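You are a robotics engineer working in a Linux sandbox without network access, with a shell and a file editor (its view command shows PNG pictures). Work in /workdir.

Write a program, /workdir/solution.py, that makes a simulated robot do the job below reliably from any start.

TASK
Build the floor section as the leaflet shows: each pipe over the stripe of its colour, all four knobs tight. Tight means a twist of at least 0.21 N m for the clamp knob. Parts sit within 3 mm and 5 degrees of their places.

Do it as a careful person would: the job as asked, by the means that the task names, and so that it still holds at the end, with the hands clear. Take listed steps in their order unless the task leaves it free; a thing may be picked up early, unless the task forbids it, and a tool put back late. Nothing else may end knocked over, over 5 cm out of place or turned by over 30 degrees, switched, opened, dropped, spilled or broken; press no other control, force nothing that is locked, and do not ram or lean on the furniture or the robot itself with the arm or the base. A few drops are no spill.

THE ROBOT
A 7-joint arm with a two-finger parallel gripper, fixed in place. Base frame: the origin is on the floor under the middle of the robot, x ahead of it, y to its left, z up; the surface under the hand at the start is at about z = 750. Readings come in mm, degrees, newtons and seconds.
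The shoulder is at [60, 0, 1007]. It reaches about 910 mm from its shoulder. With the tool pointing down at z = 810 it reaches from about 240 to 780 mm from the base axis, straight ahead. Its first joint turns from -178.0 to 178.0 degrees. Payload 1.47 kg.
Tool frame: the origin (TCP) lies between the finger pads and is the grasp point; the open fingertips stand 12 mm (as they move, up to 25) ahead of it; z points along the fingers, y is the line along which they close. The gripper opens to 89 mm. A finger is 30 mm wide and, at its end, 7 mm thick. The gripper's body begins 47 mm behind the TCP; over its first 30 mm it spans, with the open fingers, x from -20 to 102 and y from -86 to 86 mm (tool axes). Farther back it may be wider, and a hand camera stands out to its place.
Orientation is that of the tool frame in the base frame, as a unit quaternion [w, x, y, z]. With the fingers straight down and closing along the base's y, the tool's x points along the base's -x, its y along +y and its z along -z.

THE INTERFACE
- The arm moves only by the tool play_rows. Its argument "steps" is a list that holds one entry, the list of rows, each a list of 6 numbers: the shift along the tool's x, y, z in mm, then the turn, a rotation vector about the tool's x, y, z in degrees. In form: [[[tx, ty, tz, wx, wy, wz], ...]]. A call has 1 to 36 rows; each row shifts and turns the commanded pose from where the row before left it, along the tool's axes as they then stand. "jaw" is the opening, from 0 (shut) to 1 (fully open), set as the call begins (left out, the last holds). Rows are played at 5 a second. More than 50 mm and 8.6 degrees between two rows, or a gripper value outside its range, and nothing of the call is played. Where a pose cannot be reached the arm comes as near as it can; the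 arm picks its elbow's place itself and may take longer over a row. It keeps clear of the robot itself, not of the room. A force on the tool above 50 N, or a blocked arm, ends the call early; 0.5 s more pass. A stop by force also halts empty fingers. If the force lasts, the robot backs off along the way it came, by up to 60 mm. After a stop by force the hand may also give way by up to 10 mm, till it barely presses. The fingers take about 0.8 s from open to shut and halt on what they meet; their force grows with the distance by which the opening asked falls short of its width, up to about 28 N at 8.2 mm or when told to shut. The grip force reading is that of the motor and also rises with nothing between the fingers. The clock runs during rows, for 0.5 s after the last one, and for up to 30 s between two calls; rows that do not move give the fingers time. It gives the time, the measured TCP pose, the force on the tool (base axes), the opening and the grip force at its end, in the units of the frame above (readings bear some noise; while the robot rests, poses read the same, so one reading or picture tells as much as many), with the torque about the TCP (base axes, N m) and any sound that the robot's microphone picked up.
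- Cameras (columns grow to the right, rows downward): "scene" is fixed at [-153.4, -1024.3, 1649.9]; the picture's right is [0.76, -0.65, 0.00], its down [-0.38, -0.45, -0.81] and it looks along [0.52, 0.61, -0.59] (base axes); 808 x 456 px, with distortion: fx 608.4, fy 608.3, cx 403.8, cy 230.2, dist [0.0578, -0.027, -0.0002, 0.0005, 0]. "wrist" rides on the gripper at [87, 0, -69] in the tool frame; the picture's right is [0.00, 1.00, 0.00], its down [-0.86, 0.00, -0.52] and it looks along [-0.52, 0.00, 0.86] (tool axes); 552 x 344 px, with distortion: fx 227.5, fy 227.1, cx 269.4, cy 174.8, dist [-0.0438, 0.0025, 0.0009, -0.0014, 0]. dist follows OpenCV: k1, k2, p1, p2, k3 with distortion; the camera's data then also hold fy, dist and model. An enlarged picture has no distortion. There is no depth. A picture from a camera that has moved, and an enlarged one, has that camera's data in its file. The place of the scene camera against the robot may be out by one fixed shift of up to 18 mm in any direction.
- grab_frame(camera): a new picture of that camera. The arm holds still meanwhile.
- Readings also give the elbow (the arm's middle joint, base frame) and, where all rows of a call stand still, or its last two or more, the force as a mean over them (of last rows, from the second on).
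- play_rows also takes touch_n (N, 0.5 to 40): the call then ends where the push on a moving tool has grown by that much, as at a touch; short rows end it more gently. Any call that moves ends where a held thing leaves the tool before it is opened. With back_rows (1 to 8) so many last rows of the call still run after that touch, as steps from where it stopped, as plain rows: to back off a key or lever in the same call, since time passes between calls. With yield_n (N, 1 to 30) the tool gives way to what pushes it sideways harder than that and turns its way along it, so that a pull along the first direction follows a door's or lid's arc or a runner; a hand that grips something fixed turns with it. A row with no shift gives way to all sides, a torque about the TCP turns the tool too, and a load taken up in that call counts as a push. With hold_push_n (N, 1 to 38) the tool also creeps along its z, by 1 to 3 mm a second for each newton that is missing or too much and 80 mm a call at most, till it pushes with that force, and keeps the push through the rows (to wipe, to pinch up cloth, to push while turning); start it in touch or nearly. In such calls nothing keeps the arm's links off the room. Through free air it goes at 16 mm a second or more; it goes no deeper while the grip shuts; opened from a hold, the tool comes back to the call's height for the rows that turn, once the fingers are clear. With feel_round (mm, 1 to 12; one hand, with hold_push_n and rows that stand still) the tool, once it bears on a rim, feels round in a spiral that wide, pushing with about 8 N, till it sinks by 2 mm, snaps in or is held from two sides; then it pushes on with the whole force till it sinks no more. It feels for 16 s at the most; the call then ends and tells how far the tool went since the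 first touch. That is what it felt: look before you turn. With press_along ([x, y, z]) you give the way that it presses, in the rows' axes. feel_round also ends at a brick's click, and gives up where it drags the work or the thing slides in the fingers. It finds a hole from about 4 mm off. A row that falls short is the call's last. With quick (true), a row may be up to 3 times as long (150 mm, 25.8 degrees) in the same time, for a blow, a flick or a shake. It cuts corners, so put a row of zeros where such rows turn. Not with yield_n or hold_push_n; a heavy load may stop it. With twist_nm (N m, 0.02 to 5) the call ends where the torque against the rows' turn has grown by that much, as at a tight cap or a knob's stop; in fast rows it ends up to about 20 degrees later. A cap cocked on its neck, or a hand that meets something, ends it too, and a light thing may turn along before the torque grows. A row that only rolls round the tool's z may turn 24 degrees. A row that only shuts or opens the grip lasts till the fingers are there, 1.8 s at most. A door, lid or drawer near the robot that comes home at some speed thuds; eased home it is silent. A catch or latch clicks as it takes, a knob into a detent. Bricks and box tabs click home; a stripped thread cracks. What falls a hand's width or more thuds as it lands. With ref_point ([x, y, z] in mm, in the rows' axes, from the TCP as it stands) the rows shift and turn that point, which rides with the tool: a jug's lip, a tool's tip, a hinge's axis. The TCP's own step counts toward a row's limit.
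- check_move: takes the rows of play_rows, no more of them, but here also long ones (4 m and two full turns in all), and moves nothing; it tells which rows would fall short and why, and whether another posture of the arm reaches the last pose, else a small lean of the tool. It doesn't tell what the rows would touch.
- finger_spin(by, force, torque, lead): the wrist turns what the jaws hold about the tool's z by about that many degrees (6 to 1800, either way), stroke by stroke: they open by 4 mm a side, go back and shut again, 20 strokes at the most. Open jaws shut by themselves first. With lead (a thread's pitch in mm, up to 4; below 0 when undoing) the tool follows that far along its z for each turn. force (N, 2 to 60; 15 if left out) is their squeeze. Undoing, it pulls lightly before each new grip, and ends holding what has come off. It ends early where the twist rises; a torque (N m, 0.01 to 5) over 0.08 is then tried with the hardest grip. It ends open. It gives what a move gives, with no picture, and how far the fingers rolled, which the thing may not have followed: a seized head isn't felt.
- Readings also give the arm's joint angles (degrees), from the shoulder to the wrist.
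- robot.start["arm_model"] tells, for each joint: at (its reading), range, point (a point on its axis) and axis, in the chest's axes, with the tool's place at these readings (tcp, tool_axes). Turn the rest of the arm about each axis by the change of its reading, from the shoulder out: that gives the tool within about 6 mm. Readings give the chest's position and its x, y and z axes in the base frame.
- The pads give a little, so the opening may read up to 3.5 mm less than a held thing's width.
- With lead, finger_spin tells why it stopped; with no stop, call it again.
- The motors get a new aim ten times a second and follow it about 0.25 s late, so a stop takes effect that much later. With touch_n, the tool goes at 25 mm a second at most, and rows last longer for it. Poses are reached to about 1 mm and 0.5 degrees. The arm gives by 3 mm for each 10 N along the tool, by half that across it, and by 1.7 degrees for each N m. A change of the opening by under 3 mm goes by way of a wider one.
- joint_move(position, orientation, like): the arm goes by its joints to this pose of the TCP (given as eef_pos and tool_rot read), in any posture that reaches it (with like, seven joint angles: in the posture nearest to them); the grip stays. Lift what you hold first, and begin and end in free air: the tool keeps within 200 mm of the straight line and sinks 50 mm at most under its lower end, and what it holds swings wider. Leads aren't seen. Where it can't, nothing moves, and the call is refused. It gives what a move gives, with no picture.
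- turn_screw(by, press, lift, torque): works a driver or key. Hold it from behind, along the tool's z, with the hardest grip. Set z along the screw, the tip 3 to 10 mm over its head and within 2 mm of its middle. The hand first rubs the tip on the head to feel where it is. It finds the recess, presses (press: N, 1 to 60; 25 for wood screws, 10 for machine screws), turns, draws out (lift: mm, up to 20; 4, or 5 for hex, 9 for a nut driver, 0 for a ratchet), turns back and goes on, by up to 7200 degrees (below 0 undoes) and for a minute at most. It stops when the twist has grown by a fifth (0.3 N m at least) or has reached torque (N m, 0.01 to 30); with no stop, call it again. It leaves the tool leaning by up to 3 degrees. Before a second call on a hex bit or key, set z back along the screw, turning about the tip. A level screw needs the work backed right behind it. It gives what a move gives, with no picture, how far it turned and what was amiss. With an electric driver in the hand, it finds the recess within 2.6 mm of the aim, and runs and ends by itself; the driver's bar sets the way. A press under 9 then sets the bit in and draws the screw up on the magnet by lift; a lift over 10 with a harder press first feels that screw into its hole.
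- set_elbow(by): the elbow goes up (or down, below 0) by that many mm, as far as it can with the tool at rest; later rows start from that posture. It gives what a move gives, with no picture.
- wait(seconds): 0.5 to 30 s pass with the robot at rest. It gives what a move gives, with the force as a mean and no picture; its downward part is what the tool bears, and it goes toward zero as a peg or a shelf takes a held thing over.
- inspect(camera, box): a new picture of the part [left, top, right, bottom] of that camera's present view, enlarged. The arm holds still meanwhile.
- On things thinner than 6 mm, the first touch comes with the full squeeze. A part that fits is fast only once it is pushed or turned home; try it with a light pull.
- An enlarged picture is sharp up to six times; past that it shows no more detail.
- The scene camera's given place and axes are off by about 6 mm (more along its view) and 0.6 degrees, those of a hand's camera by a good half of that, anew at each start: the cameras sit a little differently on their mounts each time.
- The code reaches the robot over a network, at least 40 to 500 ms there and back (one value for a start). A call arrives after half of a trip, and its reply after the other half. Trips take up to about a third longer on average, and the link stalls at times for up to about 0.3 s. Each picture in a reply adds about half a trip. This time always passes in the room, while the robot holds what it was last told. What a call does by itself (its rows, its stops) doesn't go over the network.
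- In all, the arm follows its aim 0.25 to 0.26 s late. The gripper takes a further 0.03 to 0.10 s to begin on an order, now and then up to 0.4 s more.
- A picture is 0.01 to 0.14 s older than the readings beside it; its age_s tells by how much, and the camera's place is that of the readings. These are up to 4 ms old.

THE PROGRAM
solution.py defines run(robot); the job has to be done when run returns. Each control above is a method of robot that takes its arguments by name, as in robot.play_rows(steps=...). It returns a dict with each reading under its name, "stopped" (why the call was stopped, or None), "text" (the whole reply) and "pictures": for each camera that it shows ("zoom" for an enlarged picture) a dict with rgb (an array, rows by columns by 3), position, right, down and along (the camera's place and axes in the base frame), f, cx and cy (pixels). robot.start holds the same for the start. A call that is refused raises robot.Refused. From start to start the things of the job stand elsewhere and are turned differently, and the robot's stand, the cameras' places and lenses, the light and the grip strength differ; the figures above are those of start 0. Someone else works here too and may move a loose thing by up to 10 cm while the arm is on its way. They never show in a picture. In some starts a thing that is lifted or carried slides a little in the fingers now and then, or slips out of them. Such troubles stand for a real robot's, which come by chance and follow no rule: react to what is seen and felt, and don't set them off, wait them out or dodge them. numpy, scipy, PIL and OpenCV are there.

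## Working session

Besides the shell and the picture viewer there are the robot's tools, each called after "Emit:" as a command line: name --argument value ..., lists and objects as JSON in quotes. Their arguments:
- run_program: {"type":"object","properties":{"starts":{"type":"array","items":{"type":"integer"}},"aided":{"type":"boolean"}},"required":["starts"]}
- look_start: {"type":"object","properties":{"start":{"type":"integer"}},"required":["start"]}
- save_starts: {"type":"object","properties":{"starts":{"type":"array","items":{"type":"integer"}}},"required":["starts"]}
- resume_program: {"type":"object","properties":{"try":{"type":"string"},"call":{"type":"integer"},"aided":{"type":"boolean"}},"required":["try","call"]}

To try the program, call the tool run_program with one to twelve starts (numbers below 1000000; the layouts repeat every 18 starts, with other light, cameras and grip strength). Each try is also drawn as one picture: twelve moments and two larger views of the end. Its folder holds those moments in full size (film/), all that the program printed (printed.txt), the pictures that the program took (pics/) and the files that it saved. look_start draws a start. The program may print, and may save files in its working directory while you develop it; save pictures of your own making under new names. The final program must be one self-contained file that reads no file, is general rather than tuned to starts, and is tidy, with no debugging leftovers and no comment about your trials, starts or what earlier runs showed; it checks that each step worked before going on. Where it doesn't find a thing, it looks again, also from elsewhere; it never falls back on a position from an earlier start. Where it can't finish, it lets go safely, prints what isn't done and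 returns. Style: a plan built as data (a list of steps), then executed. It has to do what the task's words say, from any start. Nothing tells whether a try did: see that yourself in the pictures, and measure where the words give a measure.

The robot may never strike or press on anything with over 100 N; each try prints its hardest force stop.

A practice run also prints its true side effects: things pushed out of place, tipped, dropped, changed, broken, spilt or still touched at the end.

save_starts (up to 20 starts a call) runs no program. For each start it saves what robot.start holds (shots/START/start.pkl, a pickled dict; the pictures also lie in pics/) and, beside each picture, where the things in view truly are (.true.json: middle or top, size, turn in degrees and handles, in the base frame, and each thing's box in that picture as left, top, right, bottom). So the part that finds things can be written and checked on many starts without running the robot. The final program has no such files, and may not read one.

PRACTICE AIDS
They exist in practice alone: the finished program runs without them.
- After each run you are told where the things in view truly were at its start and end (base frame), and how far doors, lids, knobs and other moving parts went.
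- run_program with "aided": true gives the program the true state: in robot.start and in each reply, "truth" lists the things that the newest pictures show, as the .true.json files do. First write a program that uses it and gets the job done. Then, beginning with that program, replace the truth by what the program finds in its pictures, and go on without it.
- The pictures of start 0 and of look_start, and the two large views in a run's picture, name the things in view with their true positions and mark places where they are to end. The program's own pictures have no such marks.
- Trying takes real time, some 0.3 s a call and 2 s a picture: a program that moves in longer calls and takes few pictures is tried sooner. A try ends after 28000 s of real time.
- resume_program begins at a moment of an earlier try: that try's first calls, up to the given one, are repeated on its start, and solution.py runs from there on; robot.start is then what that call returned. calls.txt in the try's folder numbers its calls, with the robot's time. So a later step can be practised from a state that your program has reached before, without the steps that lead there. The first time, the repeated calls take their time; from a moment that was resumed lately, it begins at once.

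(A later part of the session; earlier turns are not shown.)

```bash
cd /workdir && cat src/20_vision.py
```

```text
# ----------------------------------------------------------------------------- seeing

# Tints: weights on log red, green and blue, by which a part stands out from what is behind it.
LIGHT = np.array([0.4, 0.4, 0.2])
PALE = np.array([1.0, 0.0, 0.0])
GREEN = np.array([0.0, 1.0, 0.0])
WOODY = np.array([1.0, 0.0, -1.0])
RUDDY = np.array([1.0, -1.0, 0.0]) * 1.5
BLUISH = -WOODY
GAMMA = 2.0
FAINT = 0.05  # the least step in tint that counts as an edge


def sample(image, spots):
    """The image at the spots (..., n, 2); NaN outside it."""
    grid = spots.reshape(-1, spots.shape[-2], 2).astype(np.float32)
    parts = [cv2.remap(image, grid[i:i + 30000], None, cv2.INTER_LINEAR, borderValue=(np.nan,) * 4)
             for i in range(0, len(grid), 30000)]
    return np.concatenate(parts).reshape(spots.shape[:-1] + image.shape[2:])


def camera_axes(picture):
    return Rotation.from_matrix(np.c_[picture["right"], picture["down"], picture["along"]]).as_matrix()


class View:
    """An undistorted picture, with the place of its camera."""

    def __init__(self, picture, mount_error):
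        self.given = frame(picture["position"], camera_axes(picture))
        self.focal, self.centre = picture["f"], np.array([picture["cx"], picture["cy"]])
        self.image = cv2.GaussianBlur((picture["rgb"].astype(np.float32) + 12) ** GAMMA, (0, 0), 0.6)
        self.correct(mount_error)

    def correct(self, mount_error):
        self.camera = self.given @ frame(mount_error[:3], turn(mount_error[3:]))
        self.eye = self.camera[:3, 3]

    def project(self, points):
        seen = (points - self.eye) @ self.camera[:3, :3]
        return seen[..., :2] / np.maximum(seen[..., 2:], 1.0) * self.focal + self.centre

    def rays(self, spots):
        flat = (np.asarray(spots, float) - self.centre) / self.focal
        return unit(np.concatenate([flat, np.ones_like(flat[..., :1])], axis=-1) @ self.camera[:3, :3].T)

    def ground(self, spots, z):
        """Where the rays through the spots meet the level z."""
        rays = self.rays(spots)
        return self.eye + rays * (z - self.eye[2]) / np.minimum(rays[..., 2:], -0.05)

    def tinted(self, tint):
        return np.log(self.image) @ (tint / GAMMA).astype(np.float32)

    def segments(self):
        """The two ends of each straight edge."""
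        detector, found = cv2.createLineSegmentDetector(quant=1.2), [np.zeros((0, 2, 2))]
        for tint in (LIGHT, WOODY):
            image = self.tinted(tint)
            ends = detector.detect(np.nan_to_num((image - np.nanmedian(image)) * 100 + 150).clip(0, 255).astype(np.uint8))[0]
            found += [] if ends is None else [ends.reshape(-1, 2, 2)]
        ends = np.concatenate(found)
        return ends[np.linalg.norm(ends[:, 1] - ends[:, 0], axis=1) > 13]

    def scale(self, point):
        """Pixels for each mm at that point."""
        return self.focal / max((point - self.eye) @ self.camera[:3, 2], 1.0)

    def colour(self, points):
        """The log colour at the points."""
        return np.log(sample(self.image, self.project(np.atleast_2d(points)))) / GAMMA

    def brightness(self):
        return np.nanpercentile(self.tinted(LIGHT)[::4, ::4], 70)

    def shows(self, point):
        return bool(np.isfinite(self.colour(point)).all())

    def blank(self, points):
        """Ignores what lies behind the convex body with these corners."""
        mask = np.zeros(self.image.shape[:2], np.uint8)
        cv2.fillConvexPoly(mask, cv2.convexHull(np.round(self.project(points)).astype(np.int32)), 1)
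        self.image[mask > 0] = np.nan


@dataclass
class Line:
    """A path on a face of a part, which is the stronger in `tint` on the path's left.

    Where the side face beyond the path is in view, it is the stronger in `crease`.
    """
    path: np.ndarray
    tint: np.ndarray = field(default_factory=LIGHT.copy)
    crease: np.ndarray = field(default_factory=LIGHT.copy)
    normal: np.ndarray = field(default_factory=UP.copy)

    def placed(self, pose):
        return Line(apply(pose, self.path), self.tint, self.crease, pose[:3, :3] @ self.normal)

    def marks(self, spacing):
        for a, b in zip(self.path, self.path[1:]):
            count = max(1, round(length(b - a) / spacing))
            for share in (np.arange(count) + 0.5) / count:
                yield a + (b - a) * share, unit(b - a), self.normal, self.tint, self.crease


class Look:
    """How a thing shows in pictures: lines, and the silhouette of convex bodies. With `either`, any step counts."""

    def __init__(self, lines=(), bodies=(), tint=LIGHT, either=False, spacing=4.0):
        self.lines, self.bodies, self.tint, self.either, self.spacing = list(lines), bodies, tint, either, spacing
        self.marks = np.reshape([mark for line in lines for mark in line.marks(spacing)], (-1, 5, 3)).transpose(1, 0, 2)
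        self.outward = np.cross(self.marks[1], self.marks[2])

    def anywhere(self):
        """The same look, for a part in front of things of any colour."""
        look = copy.copy(self)
        look.either = True
        return look

    def edges(self, view, pose):
        """Edge points in the part's axes, their outward normals in the picture, and their tints."""
        points, ways, faces, tints, creases = self.marks
        toward = unit(apply(inverse(pose), view.eye) - points)
        facing = (toward * faces).sum(axis=1)
        tints = np.where(((toward * self.outward).sum(axis=1) > 0.12 * facing)[:, None], creases, tints)
        along = unit(view.project(apply(pose, points + ways)) - view.project(apply(pose, points)))
        found = [(points[facing > 0.2], (along[:, ::-1] * [-1, 1])[facing > 0.2], tints[facing > 0.2])]
        outlines = [self.outline(view, pose, body) for body in self.bodies]
        for points, normals, spots in outlines:
            free = np.ones(len(points), bool)
            for _, other_normals, other_spots in outlines:
                if other_spots is not spots:
                    free &= (spots @ other_normals.T - (other_spots * other_normals).sum(axis=1)).max(axis=1) > 0.5
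            found.append((points[free], normals[free], np.tile(self.tint, (free.sum(), 1))))
        return [np.concatenate(column) for column in zip(*found)]

    def outline(self, view, pose, body):
        """Points round the silhouette of a convex body, with their normals and their spots in the picture."""
        spots = view.project(apply(pose, body))
        order = cv2.convexHull(spots.astype(np.float32), returnPoints=False).ravel()
        sides = np.roll(spots[order], -1, axis=0) - spots[order]
        lengths = np.linalg.norm(sides, axis=1) / view.scale(pose[:3, 3])
        count = int(np.clip(lengths.sum() / self.spacing, 24, 160))
        reach = np.r_[0, np.cumsum(np.minimum(lengths, 0.14 * lengths.sum()))]  # so that the ends of a long thing count too
        at = np.interp((np.arange(count) + 0.5) / count * reach[-1], reach, np.arange(len(reach)))
        side, share = at.astype(int), (at % 1)[:, None]
        points = body[order[side]] * (1 - share) + body[np.roll(order, -1)[side]] * share
        return points, unit(sides[side])[:, ::-1] * [1, -1], view.project(apply(pose, points))

    def visible(self, view, pose, screens):
        points, normals, tints = self.edges(view, pose)
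        keep = ~hidden(view.eye, apply(pose, points), screens)
        return points[keep], normals[keep], tints[keep]

    def contrast(self, view, spots, normals, tints, width, profile=False):
        """The relative step in tint across each edge; along a profile, one brightness serves for all."""
        inner, outer = sample(view.image, spots - normals * width), sample(view.image, spots + normals * width)
        mean = (inner + outer) / 2
        step = (inner - outer) / (mean.mean(axis=0) if profile else mean) / GAMMA
        return np.sqrt((step ** 2).mean(axis=-1)) if self.either else (step * tints).sum(axis=-1)


def nudged(pose, twist, axes=np.eye(3), pivot=None):
    """The pose shifted along the given axes, and turned about the pivot or else about its own middle."""
    pivot = pose[:3, 3] if pivot is None else pivot
    return frame(pivot + axes @ twist[:3], turn(axes @ twist[3:])) @ shifted(pose, -pivot)


def sweep(views, look, pose, twists, width, axes=np.eye(3), screens=()):
    """How well the edges of the part fit at each of the twists of the pose, `width` mm being forgiven."""
    rotations = Rotation.from_rotvec(twists[:, 3:] @ axes.T, degrees=True).as_matrix() @ pose[:3, :3]
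    places = pose[:3, 3] + twists[:, :3] @ axes.T
    total, count = np.zeros(len(twists)), np.zeros(len(twists))
    for view in views:
        points, normals, tints = look.visible(view, pose, screens)
        if len(points):
            spots = view.project(points @ rotations.transpose(0, 2, 1) + places[:, None])
            step = look.contrast(view, spots, normals, tints, max(1.2, width * view.scale(pose[:3, 3])))
            total += np.nansum(step / (np.abs(step) + 3 * FAINT), axis=1)
            count += np.isfinite(step).sum(axis=1)
    return total / np.maximum(count, max(0.6 * count.max(), 1))


def lattice(spans, steps):
    """All twists within the spans, so many steps apart."""
    ranges = [np.arange(-round(span / step), round(span / step) + 1) * step for span, step in zip(spans, steps)]
    return np.stack(np.meshgrid(*ranges, indexing="ij"), axis=-1).reshape(-1, 6).astype(float)


def trace(view, look, pose, reach, screens=()):
    """Finds the part's edges within `reach` mm of where they are expected.

    Gives the points, their normals, the spots found and whether each edge was there at all.
    """
    points, normals, tints = look.visible(view, pose, screens)
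    if not len(points):
        return points, normals, normals, np.zeros(0, bool)
    scale = view.scale(pose[:3, 3])
    reach, width = max(reach * scale, 2.0), max(1.0, 0.35 * scale)
    offsets = np.linspace(-reach, reach, 2 * min(math.ceil(2 * reach), 30) + 1)
    spots = view.project(apply(pose, points))
    step = look.contrast(view, spots + normals * offsets[:, None, None], normals, tints, width, True).T
    seen = np.isfinite(step).all(axis=1)
    step = np.nan_to_num(step)
    best = (step * (1 - 0.4 * (offsets / reach) ** 2)).argmax(axis=1)
    height = step[np.arange(len(step)), best]
    weight = np.maximum(step - 0.7 * height[:, None], 0) * (np.abs(offsets - offsets[best, None]) <= width + 0.6)
    offset = weight @ offsets / np.maximum(weight.sum(axis=1), 1e-9)
    sharp = (height > FAINT) & (np.minimum(step[:, 0], step[:, -1]) < 0.7 * height)
    sharp &= (best > 0) & (best < len(offsets) - 1)
    return points[seen], normals[seen], (spots + normals * offset[:, None])[seen], sharp[seen]


def misfit(view, pose, traced):
    points, normals, spots, sharp = traced
    return ((view.project(apply(pose, points)) - spots) * normals).sum(axis=1)[sharp]


@dataclass
class Fit:
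    pose: np.ndarray
    support: float  # the share of the edges in view that were found in their places
    count: int      # how many edge points were in view

    def merit(self):
        return (self.support - 0.5) * self.count


def settle(views, look, pose, freedom, reach=2.0, axes=np.eye(3), screens=(), pivot=None):
    """Fits the pose to the edges. `freedom` tells how far it is free along and about each axis."""
    freedom = np.asarray(freedom, float)
    free = np.flatnonzero(freedom)
    basis, first, amounts = np.diag(freedom)[:, free], pose, np.zeros(len(free))
    scales = [view.scale(pose[:3, 3]) for view in views]
    slack = [max(0.35, 0.6 / scale) * scale for scale in scales]

    def errors(trial, traces):
        moved = nudged(first, basis @ trial, axes, pivot)
        return np.concatenate([misfit(view, moved, traced) / give for view, traced, give in zip(views, traces, slack)])

    for near in (reach, (reach + 1) / 2, 1.0):
        traces = [trace(view, look, pose, near, screens) for view in views]
        for _ in range(4):
            now = errors(amounts, traces)
            slope = np.stack([(errors(amounts + 0.01 * e, traces) - now) / 0.01 for e in np.eye(len(free))], axis=1)
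            weighted = slope.T / (1 + (now / near) ** 2) ** 2
            amounts -= np.linalg.solve(weighted @ slope + 4 * np.eye(len(free)), weighted @ now + 4 * amounts)
        pose = nudged(first, basis @ amounts, axes, pivot)
    count = sum(len(traced[0]) for traced in traces)
    return Fit(pose, float((np.abs(errors(amounts, traces)) < 1.8).sum() / max(count, 1)), count)


def locate(views, look, pose, spans, steps, axes=np.eye(3), screens=(), freedom=None):
    """Searches round the pose, then fits the best place."""
    twists = lattice(spans, steps)
    width = max(step for span, step in zip(spans[:3], steps) if span) * 0.7
    scores = [sweep(views, look, pose, some, width, axes, screens) for some in np.array_split(twists, len(twists) // 4000 + 1)]
    best = twists[np.concatenate(scores).argmax()]
    return settle(views, look, nudged(pose, best, axes), spans if freedom is None else freedom,
                  max(1.5, 1.5 * width), axes, screens)
```

```bash
cd /workdir && cat src/30_parts.py
```

```text
# ----------------------------------------------------------------------------- the kit

TABLE = 750.0  # roughly; the true height is felt
BASE_THICKNESS = 26.0
STUD_HEIGHT = 91.0
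JOIST_ROWS = (-125.0, 0.0, 125.0)
HOLES = [(x, y) for x in JOIST_ROWS for y in (60.0, -60.0)]
BATTEN_ROWS = (68.0, -68.0)
STUDS = [(x, y) for y in BATTEN_ROWS for x in (-60.0, 60.0)]
STRIPE_ROWS = (-18.0, 18.0)  # red, blue


def cylinder(radius, half, chamfer=0.0):
    return np.vstack([ring(r, s * z) for r, z in ((radius, half - chamfer), (radius - chamfer, half)) for s in (-1, 1)])


def knob_rim(z, inset=0.0):
    angle = np.radians(np.add.outer(np.arange(0, 360, 60), [-14, -7, 0, 7, 14]).ravel())
    radius = np.tile([15.9, 16.75, 17.0, 16.75, 15.9], 6) - inset
    return np.c_[radius * np.cos(angle), radius * np.sin(angle), 0 * angle + z]


def turned(*vectors):
    """The pose after these turns, each about the axes that the one before has left."""
    return frame(rotation=functools.reduce(np.matmul, map(turn, vectors), np.eye(3)))


def faces(lines, *poses):
    return [line.placed(pose) for pose in poses for line in lines]


def slab(x, y, z, *tints):
    return Line(rectangle(-x, x, -y, y, z), *tints)


def bores(radius, z, middles):
    return [Line(ring(radius, z, middle, 16)[::-1]) for middle in middles]


def stripes(*tints):
    return [Line(rectangle(-100, 100, y - 6, y + 6, 0), tint, tint) for y, tint in zip(STRIPE_ROWS, tints)]


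AS_IT_IS, OVER = turned(), turned([180, 0, 0])
SIDES = turned([90, 0, 0]), turned([0, 0, 180], [90, 0, 0])
ENDS = turned([0, 90, 0]), turned([0, -90, 0])

STRIPES = Look(stripes(RUDDY, BLUISH), spacing=3.0)
BASE = Look(stripes(-GREEN, -GREEN) + [slab(150, 95, 0, PALE)] + bores(6.2, 0, HOLES))
HOLE = Look([Line(ring(6.2, -2, count=32)[::-1])])  # in the axes of a seated dowel
LEAFLET = Look(bodies=[np.array([[x, y, z] for x, z in ((0, 0), (150, 260)) for y in (-210, 210)], float)], tint=BLUISH)

JOIST_TOP = [Line(rectangle(a, b, -18.7, 18.7, 31.5), PALE, PALE) for a, b in ((-92.4, -26.6), (-9.4, 9.4), (26.6, 92.4))]
JOIST_SIDE = Line(np.array([[x, y, 19] for x, y in [
    (-92.5, -31), (92.5, -31), (92.5, 31), (26.6, 31), (26.6, 14.5), (9.4, 14.5), (9.4, 31),
    (-9.4, 31), (-9.4, 14.5), (-26.6, 14.5), (-26.6, 31), (-92.5, 31), (-92.5, -31)]]))
JOIST_FACES = (JOIST_TOP + faces([JOIST_SIDE], *SIDES) + faces([slab(31, 18.7, 93)], *ENDS)
               + faces([slab(92.4, 18.7, 31.5)] + bores(6.2, 31.5, [(-60, 0), (60, 0)]), OVER))
GUARD_TOP = [slab(39.8, 21.6, 9.25)]
GUARD_LEGS = [Line(rectangle(x, x + 12, y, y + 2.5, 9.25)) for x in (-40, 28) for y in (-22, 19.5)]
GUARD_FACES = GUARD_TOP + faces([slab(39.8, 21.6, -7.5)] + GUARD_LEGS, OVER)
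BATTEN_TOP = [slab(149.7, 24.75, 9, RUDDY)] + bores(5.5, 9, [(-60, 0), (60, 0)])
BATTEN_FACES = faces(BATTEN_TOP, AS_IT_IS, OVER) + faces([slab(149.7, 8.75, 25)], *SIDES)
KNOB_BODIES = [np.vstack([knob_rim(9.6, 1.5), knob_rim(8.1), knob_rim(-1.2), knob_rim(-2.6, 1.5)]), cylinder(10, 4) - 6 * UP]
KNOB_RING = [Line(ring(6.2, 10, count=20), PALE, PALE), Line(ring(4.05, 10, count=12)[::-1], PALE, PALE)]


@dataclass(eq=False)
class Kind:
    """A kind of part. Its axes: z up as it stands in the section, x along its greatest width."""
    name: str
    size: tuple
    shade: tuple            # (tint, least, most): its colour against the table's
    look: Look              # as it stands upright
    all_round: Look = None  # as it lies any way, if that is another
    strips: tuple = ()      # its long faces: (width, their height over its middle, its turn when they face up)
    round: bool = False     # about its z
    depth: float = 12.0     # how far the fingertips reach down its sides
    offsets: tuple = (0,)   # where along it the fingers may take hold, the best first
    entry: float = 18.0     # how far above its seat it first meets the section
    drop: float = 0.0       # how far above its seat it may be let go
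    rolls: tuple = (0,)     # how far the hand may roll about its x to take it

    def box(self, pose, margin=0.0):
        half = np.divide(self.size, 2) + margin
        return Box(pose, -half, half)

    def points(self):
        """Points on its outside."""
        half = np.divide(self.size, 2)
        return np.vstack(self.look.bodies) if self.round else shell(-half, half, 8)

    def plain(self, pose):
        """Of the poses that are all one for this kind, the one that is nearest to upright."""
        if self in (DOWEL, BATTEN) and pose[2, 2] < 0:
            pose = pose @ OVER
        if self in (RED_PIPE, BLUE_PIPE):
            return pose @ turned([math.degrees(math.atan2(-pose[2, 1], pose[2, 2])), 0, 0])
        if self is DOWEL or (self is KNOB and abs(pose[2, 2]) < 0.95):
            spin, step = math.degrees(math.atan2(pose[2, 1], pose[2, 0])), 60 if self is KNOB else 1e-6
            return pose @ turned([0, 0, spin - wrap(spin - 90, step) - 90])
        return pose

    def turns(self):
        """The turns after which it sits in the same way."""
        yaws = range(0, 360, 15 if self.round else 180)
        return [turned([0, 0, yaw], [flip, 0, 0]) for flip in ((0, 180) if self in (DOWEL, BATTEN) else (0,)) for yaw in yaws]


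DOWEL = Kind("dowel", (10, 10, 40), (WOODY, 0.2, 1.3), Look(bodies=[cylinder(4.8, 20, 1)], tint=WOODY, spacing=2.0),
             strips=[(9.6, 0, ENDS[0])], round=True, depth=17, offsets=(11, -11), drop=7)
JOIST = Kind("joist", (186, 38, 63), (WOODY, 0.03, 0.7), Look(JOIST_TOP, tint=PALE), Look(JOIST_FACES, either=True, spacing=5.0),
             strips=[(37.4, 31.5, AS_IT_IS), (37.4, 31.5, OVER), (62, 19, SIDES[0]), (62, 19, turned([-90, 0, 0]))],
             depth=28, offsets=(0, 35, -35, 65, -65), entry=22)
RED_PIPE, BLUE_PIPE = (
    Kind(name, (320, 16, 16), (tint, 0.6, 9), Look(bodies=[cylinder(8, 160)[:, ::-1]], tint=tint, spacing=3.0),
         strips=[(16, 0, AS_IT_IS)], offsets=(74, -74, 140, -140), entry=17, rolls=(0, 12, -12, 24, -24))
    for name, tint in (("red pipe", RUDDY), ("blue pipe", BLUISH)))
GUARD = Kind("guard", (80, 44, 18.5), (WOODY, -1, 0.3), Look(GUARD_TOP, either=True, spacing=3.0),
             Look(GUARD_FACES, either=True, spacing=3.0), strips=[(43.2, 9.25, AS_IT_IS), (43.2, -7.5, OVER)],
             depth=5, offsets=(0, 20, -20), entry=17, drop=2.5)
BATTEN = Kind("batten", (300, 50, 18), (RUDDY, 0.2, 1.0), Look(BATTEN_TOP, tint=RUDDY, spacing=5.0),
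              Look(BATTEN_FACES, either=True, spacing=5.0), strips=[(49.5, 9, AS_IT_IS), (17.5, 25, SIDES[0])],
              offsets=(0, 25, -25, 90, -90), entry=28)
KNOB = Kind("knob", (33, 33, 20), (LIGHT, -9, -0.4), Look(KNOB_RING, KNOB_BODIES, -LIGHT, spacing=2.0),
            round=True, entry=10, drop=7.5)
HOLDER = Kind("dowel holder", (185, 34, 23), (RUDDY, 0.2, 1.2), Look([slab(92.5, 17, 11.5, RUDDY)], tint=RUDDY),
              strips=[(34, 11.5, AS_IT_IS)])
KIT = {RED_PIPE: 1, BLUE_PIPE: 1, JOIST: 3, BATTEN: 2, HOLDER: 1, GUARD: 3, KNOB: 4, DOWEL: 6}


@dataclass(eq=False)
class Part:
    kind: Kind
    pose: np.ndarray
    missed: list = field(default_factory=list)  # tool poses at which a grip failed

    def box(self, margin=0.0):
        return self.kind.box(self.pose, margin)

    def upright(self):
        return self.pose[2, 2] > 0.995

    def look(self):
        return self.kind.look if self.upright() else self.kind.all_round or self.kind.look


@dataclass(eq=False)
class Step:
    """Does one thing with the part that belongs in a seat, a pose in the axes of the base's top face."""
    action: str
    name: str
    kind: Kind
    seat: np.ndarray


def leaflet_plan():
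    """The steps of the leaflet, in its order."""
    stages = [(DOWEL, [level([x, y, 2]) for x, y in HOLES]),
              (JOIST, [level([x, 0, 31.5], 90) for x in JOIST_ROWS]),
              (RED_PIPE, [level([0, STRIPE_ROWS[0], 54])]),
              (BLUE_PIPE, [level([0, STRIPE_ROWS[1], 54])]),
              (GUARD, [level([x, 0, 56], 90) for x in JOIST_ROWS]),
              (BATTEN, [level([0, y, 72]) for y in BATTEN_ROWS]),
              (KNOB, [level([x, y, 91]) for x, y in STUDS])]
    steps = [Step("fit", f"{kind.name} {number}", kind, seat) for kind, seats in stages for number, seat in enumerate(seats, 1)]
    return steps + [Step("tighten", step.name, step.kind, step.seat) for step in steps if step.kind is KNOB]
```

```bash
cd /workdir && cat src/35_find.py
```

```text
# ----------------------------------------------------------------------------- finding things

class Chart:
    """A grid over a part of the table, in which views are laid over one another."""

    def __init__(self, views, low, high, screens=(), step=2.0):
        self.views, self.low, self.high, self.screens, self.step = views, low, high, screens, step
        self.xy = np.stack(np.meshgrid(np.arange(low[0], high[0], step), np.arange(low[1], high[1], step)), axis=-1)

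    def covers(self, pose):
        return bool((pose[:2, 3] > self.low).all() and (pose[:2, 3] < self.high).all())

    def cells(self, z):
        return np.dstack([self.xy, z + 0 * self.xy[..., 0]])

    def layers(self, z, tint):
        """For each view, how strong each cell would be in the tint if it were at the height z."""
        cells = self.cells(z)
        for view in self.views:
            layer = sample(view.tinted(tint), view.project(cells))
            seen = np.isfinite(layer)
            seen[seen] = ~hidden(view.eye, cells[seen], self.screens)
            yield np.where(seen, layer, np.nan)

    def peaks(self, score, apart_by, least, most):
        """The highest cells, so many mm apart."""
        score, size = np.nan_to_num(score).astype(np.float32), 2 * round(apart_by / self.step) + 1
        tops = np.argwhere((score >= cv2.dilate(score, np.ones((size, size)))) & (score > least))
        return sorted(map(tuple, tops), key=lambda cell: -score[cell])[:most]

    def slopes(self, z, tint, power):
        """The direction of the edges at the height z as a complex number, the mean of all views."""
        total, count = 0, 0
        for layer in self.layers(z, tint):
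            along_y, along_x = np.gradient(cv2.GaussianBlur(layer, (0, 0), 0.8))
            slope = along_x + 1j * along_y
            seen, slope = np.isfinite(slope), np.nan_to_num(slope)
            total, count = total + (slope / (np.abs(slope) + FAINT * 0.6)) ** power, count + seen
        return total / np.maximum(count, 1)

    def matches(self, look, z, period, most):
        """The best level poses at the height z for the lines of `look`, which repeat after a turn by `period`."""
        points, tints, power = look.marks[0], look.marks[3], 2 if look.either else 1
        spots, inward = points[:, 0] + 1j * points[:, 1], -look.outward[:, 0] - 1j * look.outward[:, 1]
        margin, (rows, columns) = int(np.abs(spots).max() / self.step) + 2, self.xy.shape[:2]
        fields = [(np.pad(self.slopes(z, tint, power).astype(np.complex64), margin), (tints == tint).all(axis=1))
                  for tint in np.unique(tints, axis=0)]
        best, best_yaw = np.full((rows, columns), -1.0, np.float32), np.zeros((rows, columns))
        for yaw in np.arange(0, period, math.degrees(1.5 / margin)):
            spin, score = np.exp(1j * math.radians(yaw)), np.zeros((rows, columns), np.float32)
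            for values, chosen in fields:
                for cell, normal in zip(np.round(spots[chosen] * spin / self.step), (inward[chosen] * spin) ** power):
                    x, y = int(cell.real) + margin, int(cell.imag) + margin
                    window = values[y:y + rows, x:x + columns]
                    score += window.real * np.float32(normal.real) + window.imag * np.float32(normal.imag)
            best_yaw[score > best] = yaw
            best = np.maximum(best, score)
        return [level([*self.xy[cell], z], best_yaw[cell]) for cell in self.peaks(best / len(points), 12, 0.1, most)]

    def blobs(self, z, tint, radius):
        """The points at the heights z where a patch of about that radius stands out in the tint, the clearest first."""
        total, count = 0, 0
        for layer in self.layers(z, tint):
            seen, size = np.isfinite(layer).astype(np.float32), 0.65 * radius / self.step
            inner, outer = (cv2.GaussianBlur(np.nan_to_num(layer), (0, 0), blur) / cv2.GaussianBlur(seen, (0, 0), blur).clip(1e-3)
                            for blur in (size, 2 * size))
            total, count = total + seen * (inner - outer), count + seen
        cells = self.cells(z)
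        return np.reshape([cells[cell] for cell in self.peaks(total / np.maximum(count, 1), radius, 0.012, 400)], (-1, 3))


def clarity(view, ends):
    """How clearly the view shows an edge along each of the lines; NaN where it can't tell."""
    spots = view.project(ends[:, :1] + (ends[:, 1:] - ends[:, :1]) * np.linspace(0.1, 0.9, 8)[:, None])
    normals = unit(spots[:, -1:] - spots[:, :1])[..., ::-1] * [1, -1]
    step = Look(either=True).contrast(view, spots, normals, None, 1.5)
    seen = np.isfinite(step).sum(axis=1)
    return np.nansum(step / (step + 3 * FAINT), axis=1) / np.where(seen > 3, seen, np.nan)


def matched_edges(one, two):
    """The lines in space that would explain a straight edge in each of the two views."""
    rays = [view.rays(view.segments) for view in (one, two)]
    planes = [unit(np.cross(pair[:, 0], pair[:, 1])) for pair in rays]
    i, j = np.nonzero(np.abs(planes[0] @ planes[1].T - 0.74) < 0.25)  # neither the same plane nor opposed

    def cut(view, pairs, other, normals):
        reach = (normals @ (other.eye - view.eye))[:, None] / ((pairs * normals[:, None]).sum(axis=2) + 1e-9)
        return view.eye + pairs * reach.clip(0, 2000)[..., None]

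    first, second = cut(one, rays[0][i], two, planes[1][j]), cut(two, rays[1][j], one, planes[0][i])
    way = first[:, 1:] - first[:, :1]
    shares = (((second - first[:, :1]) * way).sum(axis=2) / ((way ** 2).sum(axis=2) + 1e-9)).clip(0, 1)
    shared = (shares[:, 1] - shares[:, 0]) * np.linalg.norm(way[:, 0], axis=1)
    return (first[:, :1] + way * shares[..., None])[shared > 12]


def between_edges(ends, worth, width, size):
    """The strips of that width and at most that size that lie between two of the lines.

    Gives, the worthiest first, the pose of each and how far along it the middle of the whole may lie.
    """
    ways, middles = unit(ends[:, 1] - ends[:, 0]), ends.mean(axis=1)
    spans = np.linalg.norm(ends[:, 1] - ends[:, 0], axis=1)
    i, j = np.nonzero(np.triu(np.abs(ways @ ways.T) > 0.99, 1))
    x = unit(ways[i] * spans[i, None] ** 2 + ways[j] * (spans[j] ** 2 * np.sign((ways[i] * ways[j]).sum(axis=1)))[:, None])
    along = ((np.concatenate([ends[i], ends[j]], axis=1) - middles[i, None]) * x[:, None]).sum(axis=2)
    across = middles[j] - middles[i] - x * along[:, 2:].mean(axis=1, keepdims=True)
    slack = size - np.ptp(along, axis=1)
    fits = (np.abs(np.linalg.norm(across, axis=1) - width) < 2.2 + width / 40) & (slack > -6)
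    for k in sorted(np.flatnonzero(fits), key=lambda k: -worth[i[k]] * worth[j[k]]):
        z = unit(np.cross(x[k], across[k]))
        z = z if z[2] > 0 else -z
        middle = middles[i[k]] + across[k] / 2 + x[k] * (along[k].min() + along[k].max()) / 2
        yield frame(middle, np.c_[x[k], np.cross(z, x[k]), z]), max(slack[k], 0) / 2 + 3


def towards(axis, goal):
    """The least rotation that takes the axis to the goal."""
    return turn(unit(np.cross(axis, goal) + [1e-9, 0, 0]) * math.degrees(math.acos(np.clip(axis @ goal, -1, 1))))


def table_like(colours):
    """The share of the colours, given against the table's, that could be the table in light or shade."""
    colours = colours[np.isfinite(colours[:, 0])]
    return np.mean((np.abs(colours @ WOODY) < 0.16) & (colours @ LIGHT > -0.65)) if len(colours) else 1.0


class Finder:
    """Finds parts in a set of views, beside what the scene already holds."""

    def __init__(self, views, scene, without=None):
        self.views, self.scene, self.screens = views, scene, scene.boxes(without)

    def near(self, point, most=4):
        """The views that show the point best: steeply and closely."""
        def merit(view):
            return view.scale(point) * unit(view.eye - point)[2] ** 4
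        return sorted((view for view in self.views if view.shows(point)), key=merit, reverse=True)[:most]

    def rated(self, ends, sources):
        """The lines that could be edges of a part, and their worth: their length, as far as other views bear them out."""
        heights = ends[..., 2] - self.scene.floor
        ends = ends[((heights > 0) & (heights < 200)).all(axis=1) & (np.abs(unit(ends[:, 1] - ends[:, 0])[:, 2]) < 0.75)]
        for view in sources:
            ends = ends[~hidden(view.eye, ends.mean(axis=1), self.screens)]
        if not len(ends):
            return ends, np.zeros(0)
        votes = np.array([np.where(hidden(view.eye, ends.mean(axis=1), self.screens), np.nan, clarity(view, ends))
                          for view in self.views if view not in sources] + [np.full(len(ends), 0.3)])
        return ends, np.nanmean(votes, axis=0) ** 2 * np.linalg.norm(ends[:, 1] - ends[:, 0], axis=1)

    def edges(self):
        """Lines in space that two views show, with their worth."""
        found = [self.rated(matched_edges(*pair), pair) for pair in itertools.combinations(self.views, 2)
                 if pair[0].shows(pair[1].ground(pair[1].centre, self.scene.floor))]
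        return [np.concatenate(column) for column in zip((np.zeros((0, 2, 3)), np.zeros(0)), *found)]

    def slid(self, kind, pose, slack):
        """The fit of a part that may lie anywhere within the slack along its length."""
        spans = np.eye(6)[np.argmax(kind.size)] * slack
        return locate(self.near(pose[:3, 3]), kind.all_round or kind.look, pose, spans, [2] * 6, pose[:3, :3], self.screens,
                      [3, 3, 3, 6, 3, 3])

    def flat_fits(self, kind, chart, strip, z):
        """Fits of the part as it would lie at the level z with that face up."""
        width, height, turn_up = strip
        size = max(kind.size)
        face = Look([slab(size / 2, width / 2, 0, kind.look.tint)], either=kind.look.either, spacing=1 + size / 40)
        poses = chart.matches(face, z + height - apply(turn_up, kind.points())[:, 2].min(), 180, 10 + 2 * KIT[kind])
        return [self.slid(kind, pose @ frame([0, 0, -height]) @ turn_up, size / 8) for pose in poses
                if clearance(pose[None, :3, 3], self.screens)[0] > 0]

    def leaning_fits(self, kind, chart):
        """Fits of the part with one of its long faces between two edges in space."""
        ends, worth = self.edges
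        middles, fits = ends.mean(axis=1), []
        free = np.flatnonzero(((middles[:, :2] > chart.low) & (middles[:, :2] < chart.high)).all(axis=1)
                              & (clearance(middles, self.screens, 3) > 2))
        best = free[np.argsort(-worth[free])[:1200]]
        for width, height, turn_up in kind.strips:
            kept = []
            for pose, slack in itertools.islice(between_edges(ends[best], worth[best], width, max(kind.size)), 1500):
                if not height:
                    pose = kind.plain(pose @ turn_up) @ inverse(turn_up)
                if len(kept) < 25 and not any(
                        (np.abs((pose[:3, :3] * other[:3, :3]).sum(axis=0)) > [0.997, 0.98, 0]).all()
                        and (np.abs(apply(inverse(other), pose[:3, 3])) < [reach, 4, 5]).all() for other, reach in kept):
                    kept.append((pose, slack))
            fits += [self.slid(kind, pose @ frame([0, 0, -height]) @ turn_up, slack) for pose, slack in kept]
        return fits

    def patch_fits(self, kind, chart, heights):
        """Fits of a knob, or of a standing dowel, at patches of its size and colour over these heights."""
        points = chart.blobs(heights + kind.size[2] / 2, kind.look.tint, kind.size[0] / 2)
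        points = [point for point in points[clearance(points, self.screens) > 3] if self.coloured(kind, frame(point))]
        if kind is KNOB:
            return [fit for point in points[:8] for fit in self.tumbled(kind, point)]
        return [locate(self.near(point), kind.look, frame(point), [8, 8, 0, 0, 0, 0], [1] * 6, screens=self.screens)
                for point in points[:60]]

    def rough_fits(self, kind, chart):
        """Lists of fits, for the likeliest ways to rest first."""
        cells = chart.cells(self.scene.floor)
        if kind.round:
            yield self.patch_fits(kind, chart, self.scene.level_under(cells))
        for strip, z in itertools.product(kind.strips, self.scene.levels(kind)):
            yield self.flat_fits(kind, chart, strip, z)
        yield self.leaning_fits(kind, chart)
        if kind is KNOB:
            for rise in (25, 55, 85, 105):
                yield self.patch_fits(kind, chart, self.scene.floor + rise)

    def tumbled(self, kind, point):
        """The fits of a knob at about that point, for the ways it could be turned that match best."""
        views, shifts = self.near(point), lattice([6, 6, 6, 0, 0, 0], [3] * 6)
        tried = []
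        for tilt, step in ((0, 360), (25, 60), (50, 30), (90, 30), (135, 45), (180, 360)):
            for yaw, spin in itertools.product(range(0, 360, step), (0, 30)):
                pose = frame(point) @ turned([0, 0, yaw], [0, tilt, 0], [0, 0, spin])
                scores = sweep(views, kind.look, pose, shifts, 2, screens=self.screens)
                tried.append((scores.max(), nudged(pose, shifts[scores.argmax()])))
        tried.sort(key=lambda item: -item[0])
        poses = [pose for _, pose in tried[:3]] + [next(pose for _, pose in tried if pose[2, 2] * sign > 0.99) for sign in (1, -1)]
        return [settle(views, kind.look, pose, [3, 3, 3, 12, 12, 20], 3, pose[:3, :3], self.screens) for pose in poses]

    def rough_fits(self, kind):
        fits = [self.slid(kind, *guess) for guess in self.strip_guesses(kind)]
        if kind is KNOB:
            fits += [fit for point in self.blob_guesses(kind, -LIGHT) for fit in self.tumbled(kind, point)]
        if kind is DOWEL:
            fits += [locate(self.near(point), kind.look, frame([*point[:2], self.scene.level_under(point) + 20]),
                            [8, 8, 0, 0, 0, 0], [1] * 6, screens=self.screens) for point in self.blob_guesses(kind, WOODY)]
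        return fits

    def refit(self, part, span=4.0):
        """The fit of a part that may have been shifted and turned a little on its support."""
        swing = 30 if part.kind is KNOB else min(20, math.degrees(1.5 * span / max(part.kind.size[:2])))
        if part.kind is DOWEL:
            swing = 0 if abs(part.pose[2, 2]) > 0.9 else 15
        return locate(self.near(part.pose[:3, 3]), part.look(), part.pose, [span, span, 0, 0, 0, swing],
                      [span / 4, span / 4, 1, 1, 1, max(swing / 6, 0.3)], screens=self.screens)

    def finished(self, kind, fit):
        """The fit made exact, and level where the part lies flat on the table or the base."""
        views, look = self.near(fit.pose[:3, 3]), kind.all_round or kind.look
        for reach in (3, 2):
            fit = settle(views, look, fit.pose, [3, 3, 3, 6, 4, 4], reach, fit.pose[:3, :3], self.screens)
        pose = kind.plain(fit.pose)
        rising = np.abs(pose[2, :3]).argmax()
        flat = frame(pose[:3, 3], towards(pose[:3, rising] * np.sign(pose[2, rising]), UP) @ pose[:3, :3])
        gap = apply(flat, kind.points())[:, 2].min() - self.scene.level_under(pose[:3, 3])
        if abs(gap) < 4 and np.abs(apply(flat, kind.points()) - apply(pose, kind.points())).max() < 5:
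            levelled = self.refit(Part(kind, shifted(flat, -gap * UP)), 2)
            if levelled.support > fit.support - 0.1:
                return Fit(levelled.pose, max(levelled.support, fit.support), fit.count)
        return Fit(pose, fit.support, fit.count)

    def coloured(self, kind, pose):
        """Whether the views show the part's colour at the pose."""
        tint, least, most = kind.shade
        inside = apply(pose, np.outer(np.linspace(-0.4, 0.4, 9), np.diag(kind.size)[np.argmax(kind.size)]))
        shades = np.concatenate([np.zeros(0)] + [
            (view.colour(inside) - view.brightness() - self.scene.table_colour)[~hidden(view.eye, inside, self.screens)] @ tint
            for view in self.near(pose[:3, 3])])
        shades = shades[np.isfinite(shades)]
        return len(shades) > 0 and least < np.median(shades) < most

    def possible(self, kind, pose):
        """Whether the part rests on something there without cutting into anything."""
        points = apply(pose, kind.points())
        height, gap = points[:, 2].min() - self.scene.floor, clearance(points, self.screens).min()
        return height > -5 and gap > -12 and min(height, gap) < 14 and clearance(pose[None, :3, 3], self.screens)[0] > 0

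    def find(self, kind, chart, most):
        """Up to so many parts of that kind on the chart. Sure ones are taken at once, doubtful ones at the end."""
        parts, fits = [], []

        def accept(least):
            for fit in sorted(fits, key=Fit.merit, reverse=True):
                if len(parts) < most and fit.support > least and fit.count > 20 and self.possible(kind, fit.pose):
                    parts.append(Part(kind, fit.pose))
                    parts[-1].fit = fit
                    self.screens = self.screens + [parts[-1].box(1)]

        for rough in self.rough_fits(kind, chart):
            rough = [fit for fit in rough if fit.support > 0.35 and self.coloured(kind, fit.pose)]
            fits += [self.finished(kind, fit) for fit in sorted(rough, key=Fit.merit, reverse=True)[:8 + 4 * most]]
            accept(0.88)
            if len(parts) == most:
                break
        accept(0.6)
        return parts
```

```bash
cd /workdir && cat src/40_scene.py
```

```text
# ----------------------------------------------------------------------------- what is known of the table

class Scene:
    def __init__(self, shoulder):
        self.base = None      # the pose of the base's top face
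        self.floor = TABLE
        self.table_colour = None
        self.table_outline = None  # the lines round a convex area that is surely table
        self.leaflet = []     # boxes
        self.taken = []       # boxes round spots that were seen not to be bare
        self.loose = []       # parts
        self.built = []       # parts, with poses in the base's axes
        self.column = [Box(frame(shoulder), (-68, -68, -300), (68, 68, -70)),
                       Box(frame(shoulder), (-75, -100, -70), (75, 100, 70))]

    def set_leaflet(self, pose, margin):
        """The leaflet leans back on its stand; the pose is that of its lower edge."""
        wide = 210 + margin
        self.leaflet = [Box(pose @ frame(rotation=turn([0, 30, 0])), (-margin, -wide, 0), (60, wide, 300 + margin)),
                        Box(pose, (70, -wide, 0), (400, wide, 120)), Box(pose, (150, -wide, 0), (400, wide, 265))]

    def section(self):
        """Boxes round the base, its studs and what is built on it."""
        if self.base is None:
            return []
        boxes = [Box(self.base, (-150, -95, -BASE_THICKNESS), (150, 95, 0))]
        for x, y in STUDS:
            boxes += [Box(self.base, (x - r, y - r, 0), (x + r, y + r, top)) for r, top in ((4, STUD_HEIGHT), (7, 7))]
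        return boxes + [part.kind.box(self.base @ part.pose) for part in self.built]

    def section_look(self):
        return Look(BASE.lines + [line.placed(part.pose) for part in self.built if not part.kind.look.either
                                  for line in part.kind.look.lines])

    def levels(self, kind):
        """The heights at which a part of that kind is apt to lie flat."""
        return [self.floor] + [self.base[2, 3]] * (max(kind.size) < 100)

    def level_under(self, point):
        on_base = (np.abs(apply(inverse(self.base), point)[..., :2]) < [150, 95]).all(axis=-1)
        return np.where(on_base, self.base[2, 3], self.floor)

    def boxes(self, without=None):
        return self.leaflet + self.section() + [part.box() for part in self.loose if part is not without]

    def finder(self, views, without=None):
        return Finder(views, self.table_colour, self.boxes(without), self.floor)

    def of_kind(self, kind):
        return [part for part in self.loose if part.kind is kind]

    def update(self, views, chart, kinds):
        """Replaces what is known of these kinds on the chart by what the views show."""
        self.loose = [part for part in self.loose if not (part.kind in kinds and chart.covers(part.pose))]
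        for kind in kinds:
            room = KIT[kind] - sum(part.kind is kind for part in self.built + self.loose)
            self.loose += self.finder(views).find(kind, chart)[:room]

    def free_spots(self, part, chain, rest, room, most=8):
        """Poses on the table near the part, turned as `rest` but for their yaw, with about so much room all round."""
        boxes = self.boxes(part) + self.taken + self.column + [Box(self.base, (-190, -115, -30), (190, 115, 0))]
        half = np.divide(part.kind.size, 2)
        outline = shell(-half, half, 20) @ rest.T
        places = [np.array([x, y, self.floor - outline[:, 2].min()]) for x in range(200, 800, 20) for y in range(-600, 700, 20)]
        places = sorted((place for place in places if 280 < chain.radius(place) < 660),
                        key=lambda place: length(place - part.pose[:3, 3]))
        yaws = [0] if part.kind.round and abs(rest[2, 2]) > 0.9 else range(0, 180, 15)
        spots = []
        for gap in (room, room * 0.7, room * 0.5):
            for place in np.array(places)[clearance(np.array(places), boxes, gap) >= gap]:
                for pose in (level(place, yaw) for yaw in yaws):
                    points = apply(pose, outline)
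                    if (not any(apart(pose, spot) < 50 and abs(wrap(yaw_of(pose) - yaw_of(spot), 180)) < 40 for spot in spots)
                            and apart(pose, part.pose) > 20 and self.surely_table(points)
                            and clearance(points, boxes, gap).min() >= gap):
                        spots.append(pose)
                if len(spots) >= most:
                    return [spot @ frame(rotation=rest) for spot in spots]
        return [spot @ frame(rotation=rest) for spot in spots]

    def surely_table(self, points):
        return bool((points[:, :2] @ self.table_outline[:, :2].T + self.table_outline[:, 2] < 0).all())


# ----------------------------------------------------------------------------- planning grips and ways

TILTS = (0, 10, -10, 20, -20, 30, -30, 40, 50, 60)
RELEASE = 6  # the fingers let go by opening this much wider than the part


@dataclass
class Grip:
    pose: np.ndarray  # of the tool, in the part's axes
    roll: np.ndarray  # the turn of that pose round a pipe while it is taken
    width: float
    opening: float
    cost: float

    def on(self, part_pose):
        return part_pose @ self.roll @ self.pose


@dataclass
class Move:
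    part: Part
    grip: Grip
    target: np.ndarray
    cost: float


def grips(part, floor):
    """All the ways to take hold of the part from above, as it rests."""
    kind, axes = part.kind, part.pose[:3, :3]
    rising = int(np.abs(axes[2]).argmax())
    up, height = np.eye(3)[rising] * np.sign(axes[2, rising]), kind.size[rising]
    if kind.round and rising == 2:
        sides = [(turn([0, 0, yaw])[:, 0], kind.size[0], (0,)) for yaw in range(0, 360, 15)]
    else:
        sides = [(np.eye(3)[along] * sign, kind.size[across], kind.offsets if kind.size[along] == max(kind.size) else (0,))
                 for along, across in itertools.permutations({0, 1, 2} - {rising}) if kind.size[across] <= 80
                 for sign in (1, -1)]
    sunk = min(kind.depth * 0.4, height / 2) if height > 16 else height / 2  # the middle of the touch, under the top
    room = part.pose[2, 3] + height / 2 - sunk - floor - 1.0
    bite = min(kind.depth - sunk, room)
    for (along, width, offsets), tilt, spare, roll in itertools.product(sides, TILTS, (14, 7), kind.rolls):
        rotation = np.c_[along, np.cross(along, up), -up] @ turn([0, tilt, 0])
        sine, cosine = math.sin(math.radians(tilt)), math.cos(math.radians(tilt))
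        aside = np.clip(10 - (room - 5 - (bite - 5) * cosine) / max(abs(sine), 1e-6), 0, 10) * -np.sign(tilt)
        for rank, offset in enumerate(offsets):
            touch = along * offset + up * (height / 2 - sunk)
            pose = frame(touch - rotation @ [aside, 0, tip_length(width) - bite], rotation)
            cost = max(tilt, -1.5 * tilt) / 10 + (tilt != 0) + rank + (14 - spare) / 5 + 3 * (width > 60) + abs(roll) / 12
            cost += 6 * sum(abs((part.pose @ pose)[:3, 1] @ missed[:3, 1]) > 0.9 and apart(part.pose @ pose, missed) < 15
                            for missed in part.missed)
            yield Grip(pose, frame(rotation=turn([roll, 0, 0])), width, min(width + spare, FULL_OPENING), cost)


class Planner:
    """Finds grips, viewpoints and ways that the arm reaches and that keep clear of what is known."""

    def __init__(self, chain, scene):
        self.chain, self.scene = chain, scene
        self.load = np.zeros((0, 3))  # points on the part in the hand, in tool axes

    def raised(self, pose):
        """The pose, lifted till hand and load pass over what is under them and round about."""
        scene = self.scene
        points = apply(pose, np.vstack([self.load, HAND_CORNERS]))
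        tall = [part.box() for part in scene.loose if part.box().high[2] > scene.floor + 70]
        if scene.base is not None:
            tall.append(Box(scene.base, (-160, -95, 0), (160, 95, STUD_HEIGHT + 3)))
        needed = np.full(len(points), scene.floor + 85)
        for box in tall:
            beside = np.linalg.norm(np.maximum(np.maximum(box.low - points, points - box.high)[:, :2], 0), axis=1)
            needed = np.maximum(needed, box.high[2] + 22 - np.maximum(beside - 35, 0))
        return shifted(pose, UP * max(0.0, (needed - points[:, 2]).max()))

    def arm_is_clear(self, joints):
        elbow, wrist = self.chain.forward(joints)[1][3:5]
        return clearance(np.linspace(elbow, wrist, 8), self.scene.leaflet, 70).min() >= 70

    def strain(self, pose, opening, boxes):
        """The cost of coming down to the pose: infinite if it is out of reach or the hand would touch anything."""
        tips, rest = (apply(pose, points) for points in hand_points(opening))
        if tips[:, 2].min() < self.scene.floor - 0.5 or rest[:, 2].min() < self.scene.floor + 6:
            return math.inf
        joints = self.chain.solve(pose)
        if joints is None or not self.arm_is_clear(joints) or self.chain.solve(self.raised(pose), joints) is None:
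            return math.inf
        tip_gap, gap = (min(clearance(points + UP * rise, boxes, 15).min() for rise in (0, 20, 45, 90))
                        for points in (tips, rest))
        if tip_gap < 0.5 or gap < 3.5:
            return math.inf
        return (joints[6] / 110) ** 2 + max(0, 6 - tip_gap) / 3 + max(0, 12 - gap) / 4

    def best_move(self, part, targets, drop=0.0, straight=False):
        """The best grip that takes the part to one of the targets, or None. `straight`: the hand ends upright."""
        boxes = self.scene.boxes(part) + self.scene.column
        best, known = None, {}
        for grip in sorted(grips(part, self.scene.floor), key=lambda grip: grip.cost):
            if best and grip.cost >= best.cost:
                break
            ends = [(target, shifted(target @ grip.pose, UP * drop)) for target in targets]
            ends = [(target, end) for target, end in ends if -end[2, 2] > (0.999 if straight else 0.45)]
            cost = grip.cost + self.strain(grip.on(part.pose), grip.opening, boxes + [part.box(-3)]) if ends else math.inf
            for target, end in ends if cost < (best.cost if best else math.inf) else ():
                key = (np.round(end, 2) + 0.0).tobytes()
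                if key not in known:
                    known[key] = self.strain(end, grip.width + RELEASE, boxes)
                if cost + known[key] < (best.cost if best else math.inf):
                    best = Move(part, grip, target, cost + known[key])
        return best

    def hemmed_in(self, part, boxes):
        """Whether the boxes leave no plain grip on the part."""
        return all(self.strain(grip.on(part.pose), grip.opening, boxes) > 4
                   for grip in grips(part, self.scene.floor) if grip.cost < 2.5)

    def way_round(self, part, goals, drop=0.0):
        """A move to a free spot: upright, or else as the part rests now if it can go on from there."""
        spots = self.scene.free_spots(part, self.chain, np.eye(3), 45)
        upright = [spot @ turned for spot in spots for turned in part.kind.turns()]
        move = self.best_move(part, upright)
        if move or part.upright():
            return move
        now = part.pose
        for spot in self.scene.free_spots(part, self.chain, now[:3, :3], 100, 24):
            move = self.best_move(part, [spot])
            part.pose = spot
            onward = move and (self.best_move(part, goals, drop) or self.best_move(part, upright))
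            part.pose = now
            if onward:
                return move
        return None

    def air(self, pose):
        """How far hand and load are from the tall things."""
        points = apply(pose, np.vstack([self.load, hand_points(0)[0][::5], *hand_points(60)]))
        return clearance(points, self.scene.leaflet + self.scene.column).min()

    def viewpoint(self, target, distance, heading):
        """A pose from which the camera looks steeply down on the target; or None."""
        bearing = self.chain.bearing(target)
        options = itertools.product((heading, bearing, bearing - 50, bearing + 50), range(-24, 49, 8), (19, 8, 30), (1, 0.8))

        def cost(option):
            way, tilt, slant, share = option
            return (abs(wrap(way - heading)) / 50 + abs(slant - tilt) / 12 + abs(tilt) / 16
                    + abs(slant - 19) / 5 + 10 * (1 - share))

        for way, tilt, slant, share in sorted(options, key=cost):
            rotation = pointing(way, tilt)
            ray = rotation @ turn([0, -slant, 0])[:, 2]
            pose = self.raised(frame(target - ray * distance * share - rotation @ CAMERA, rotation))
            joints = self.chain.solve(pose) if self.air(pose) > 20 else None
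            if joints is not None and abs(joints[6]) < 160 and self.arm_is_clear(joints):
                return pose
        return None

    def route(self, start, goal):
        """Rows from one raised pose to another, swinging round the robot and, if need be, drawing in on the way."""
        first, last = self.chain.polar(start), self.chain.polar(goal)
        gap = min(15, self.air(start) - 2, self.air(goal) - 2)
        ahead = self.chain.bearing(self.scene.leaflet[0].pose[:3, 3]) if self.scene.leaflet else 0
        for aside, (inner, outer) in itertools.product((0, 8, 16), ((0, 999), (0, 660), (300, 560), (340, 460), (340, 380))):
            wide = [end + np.eye(6)[1] * aside * np.sign(end[1] - ahead) * (end[0] > outer) for end in (first, last)]
            stops = [first, wide[0], *(np.r_[np.clip(end[0], inner, outer), end[1:]] for end in wide), wide[1], last]
            path, joints = [start], None
            for a, b in zip(stops, stops[1:]):
                change = b - a
                way = length([change[0], math.radians(change[1]) * max(a[0], b[0]), change[2]])
                count = math.ceil(max(way / 44, (abs(change[1] + change[3]) + length(change[4:])) / 7.5) - 1e-6)
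                for i in range(1, count + 1):
                    path += between(path[-1], self.raised(self.chain.from_polar(a + change * i / count)), 49, 8.4)
            for pose in path[1:-1]:
                joints = self.chain.solve(pose, joints)
                if joints is None or self.air(pose) < gap or not self.arm_is_clear(joints):
                    break
            else:
                return path[1:]
        raise Trouble("there is no clear way for the hand")
```

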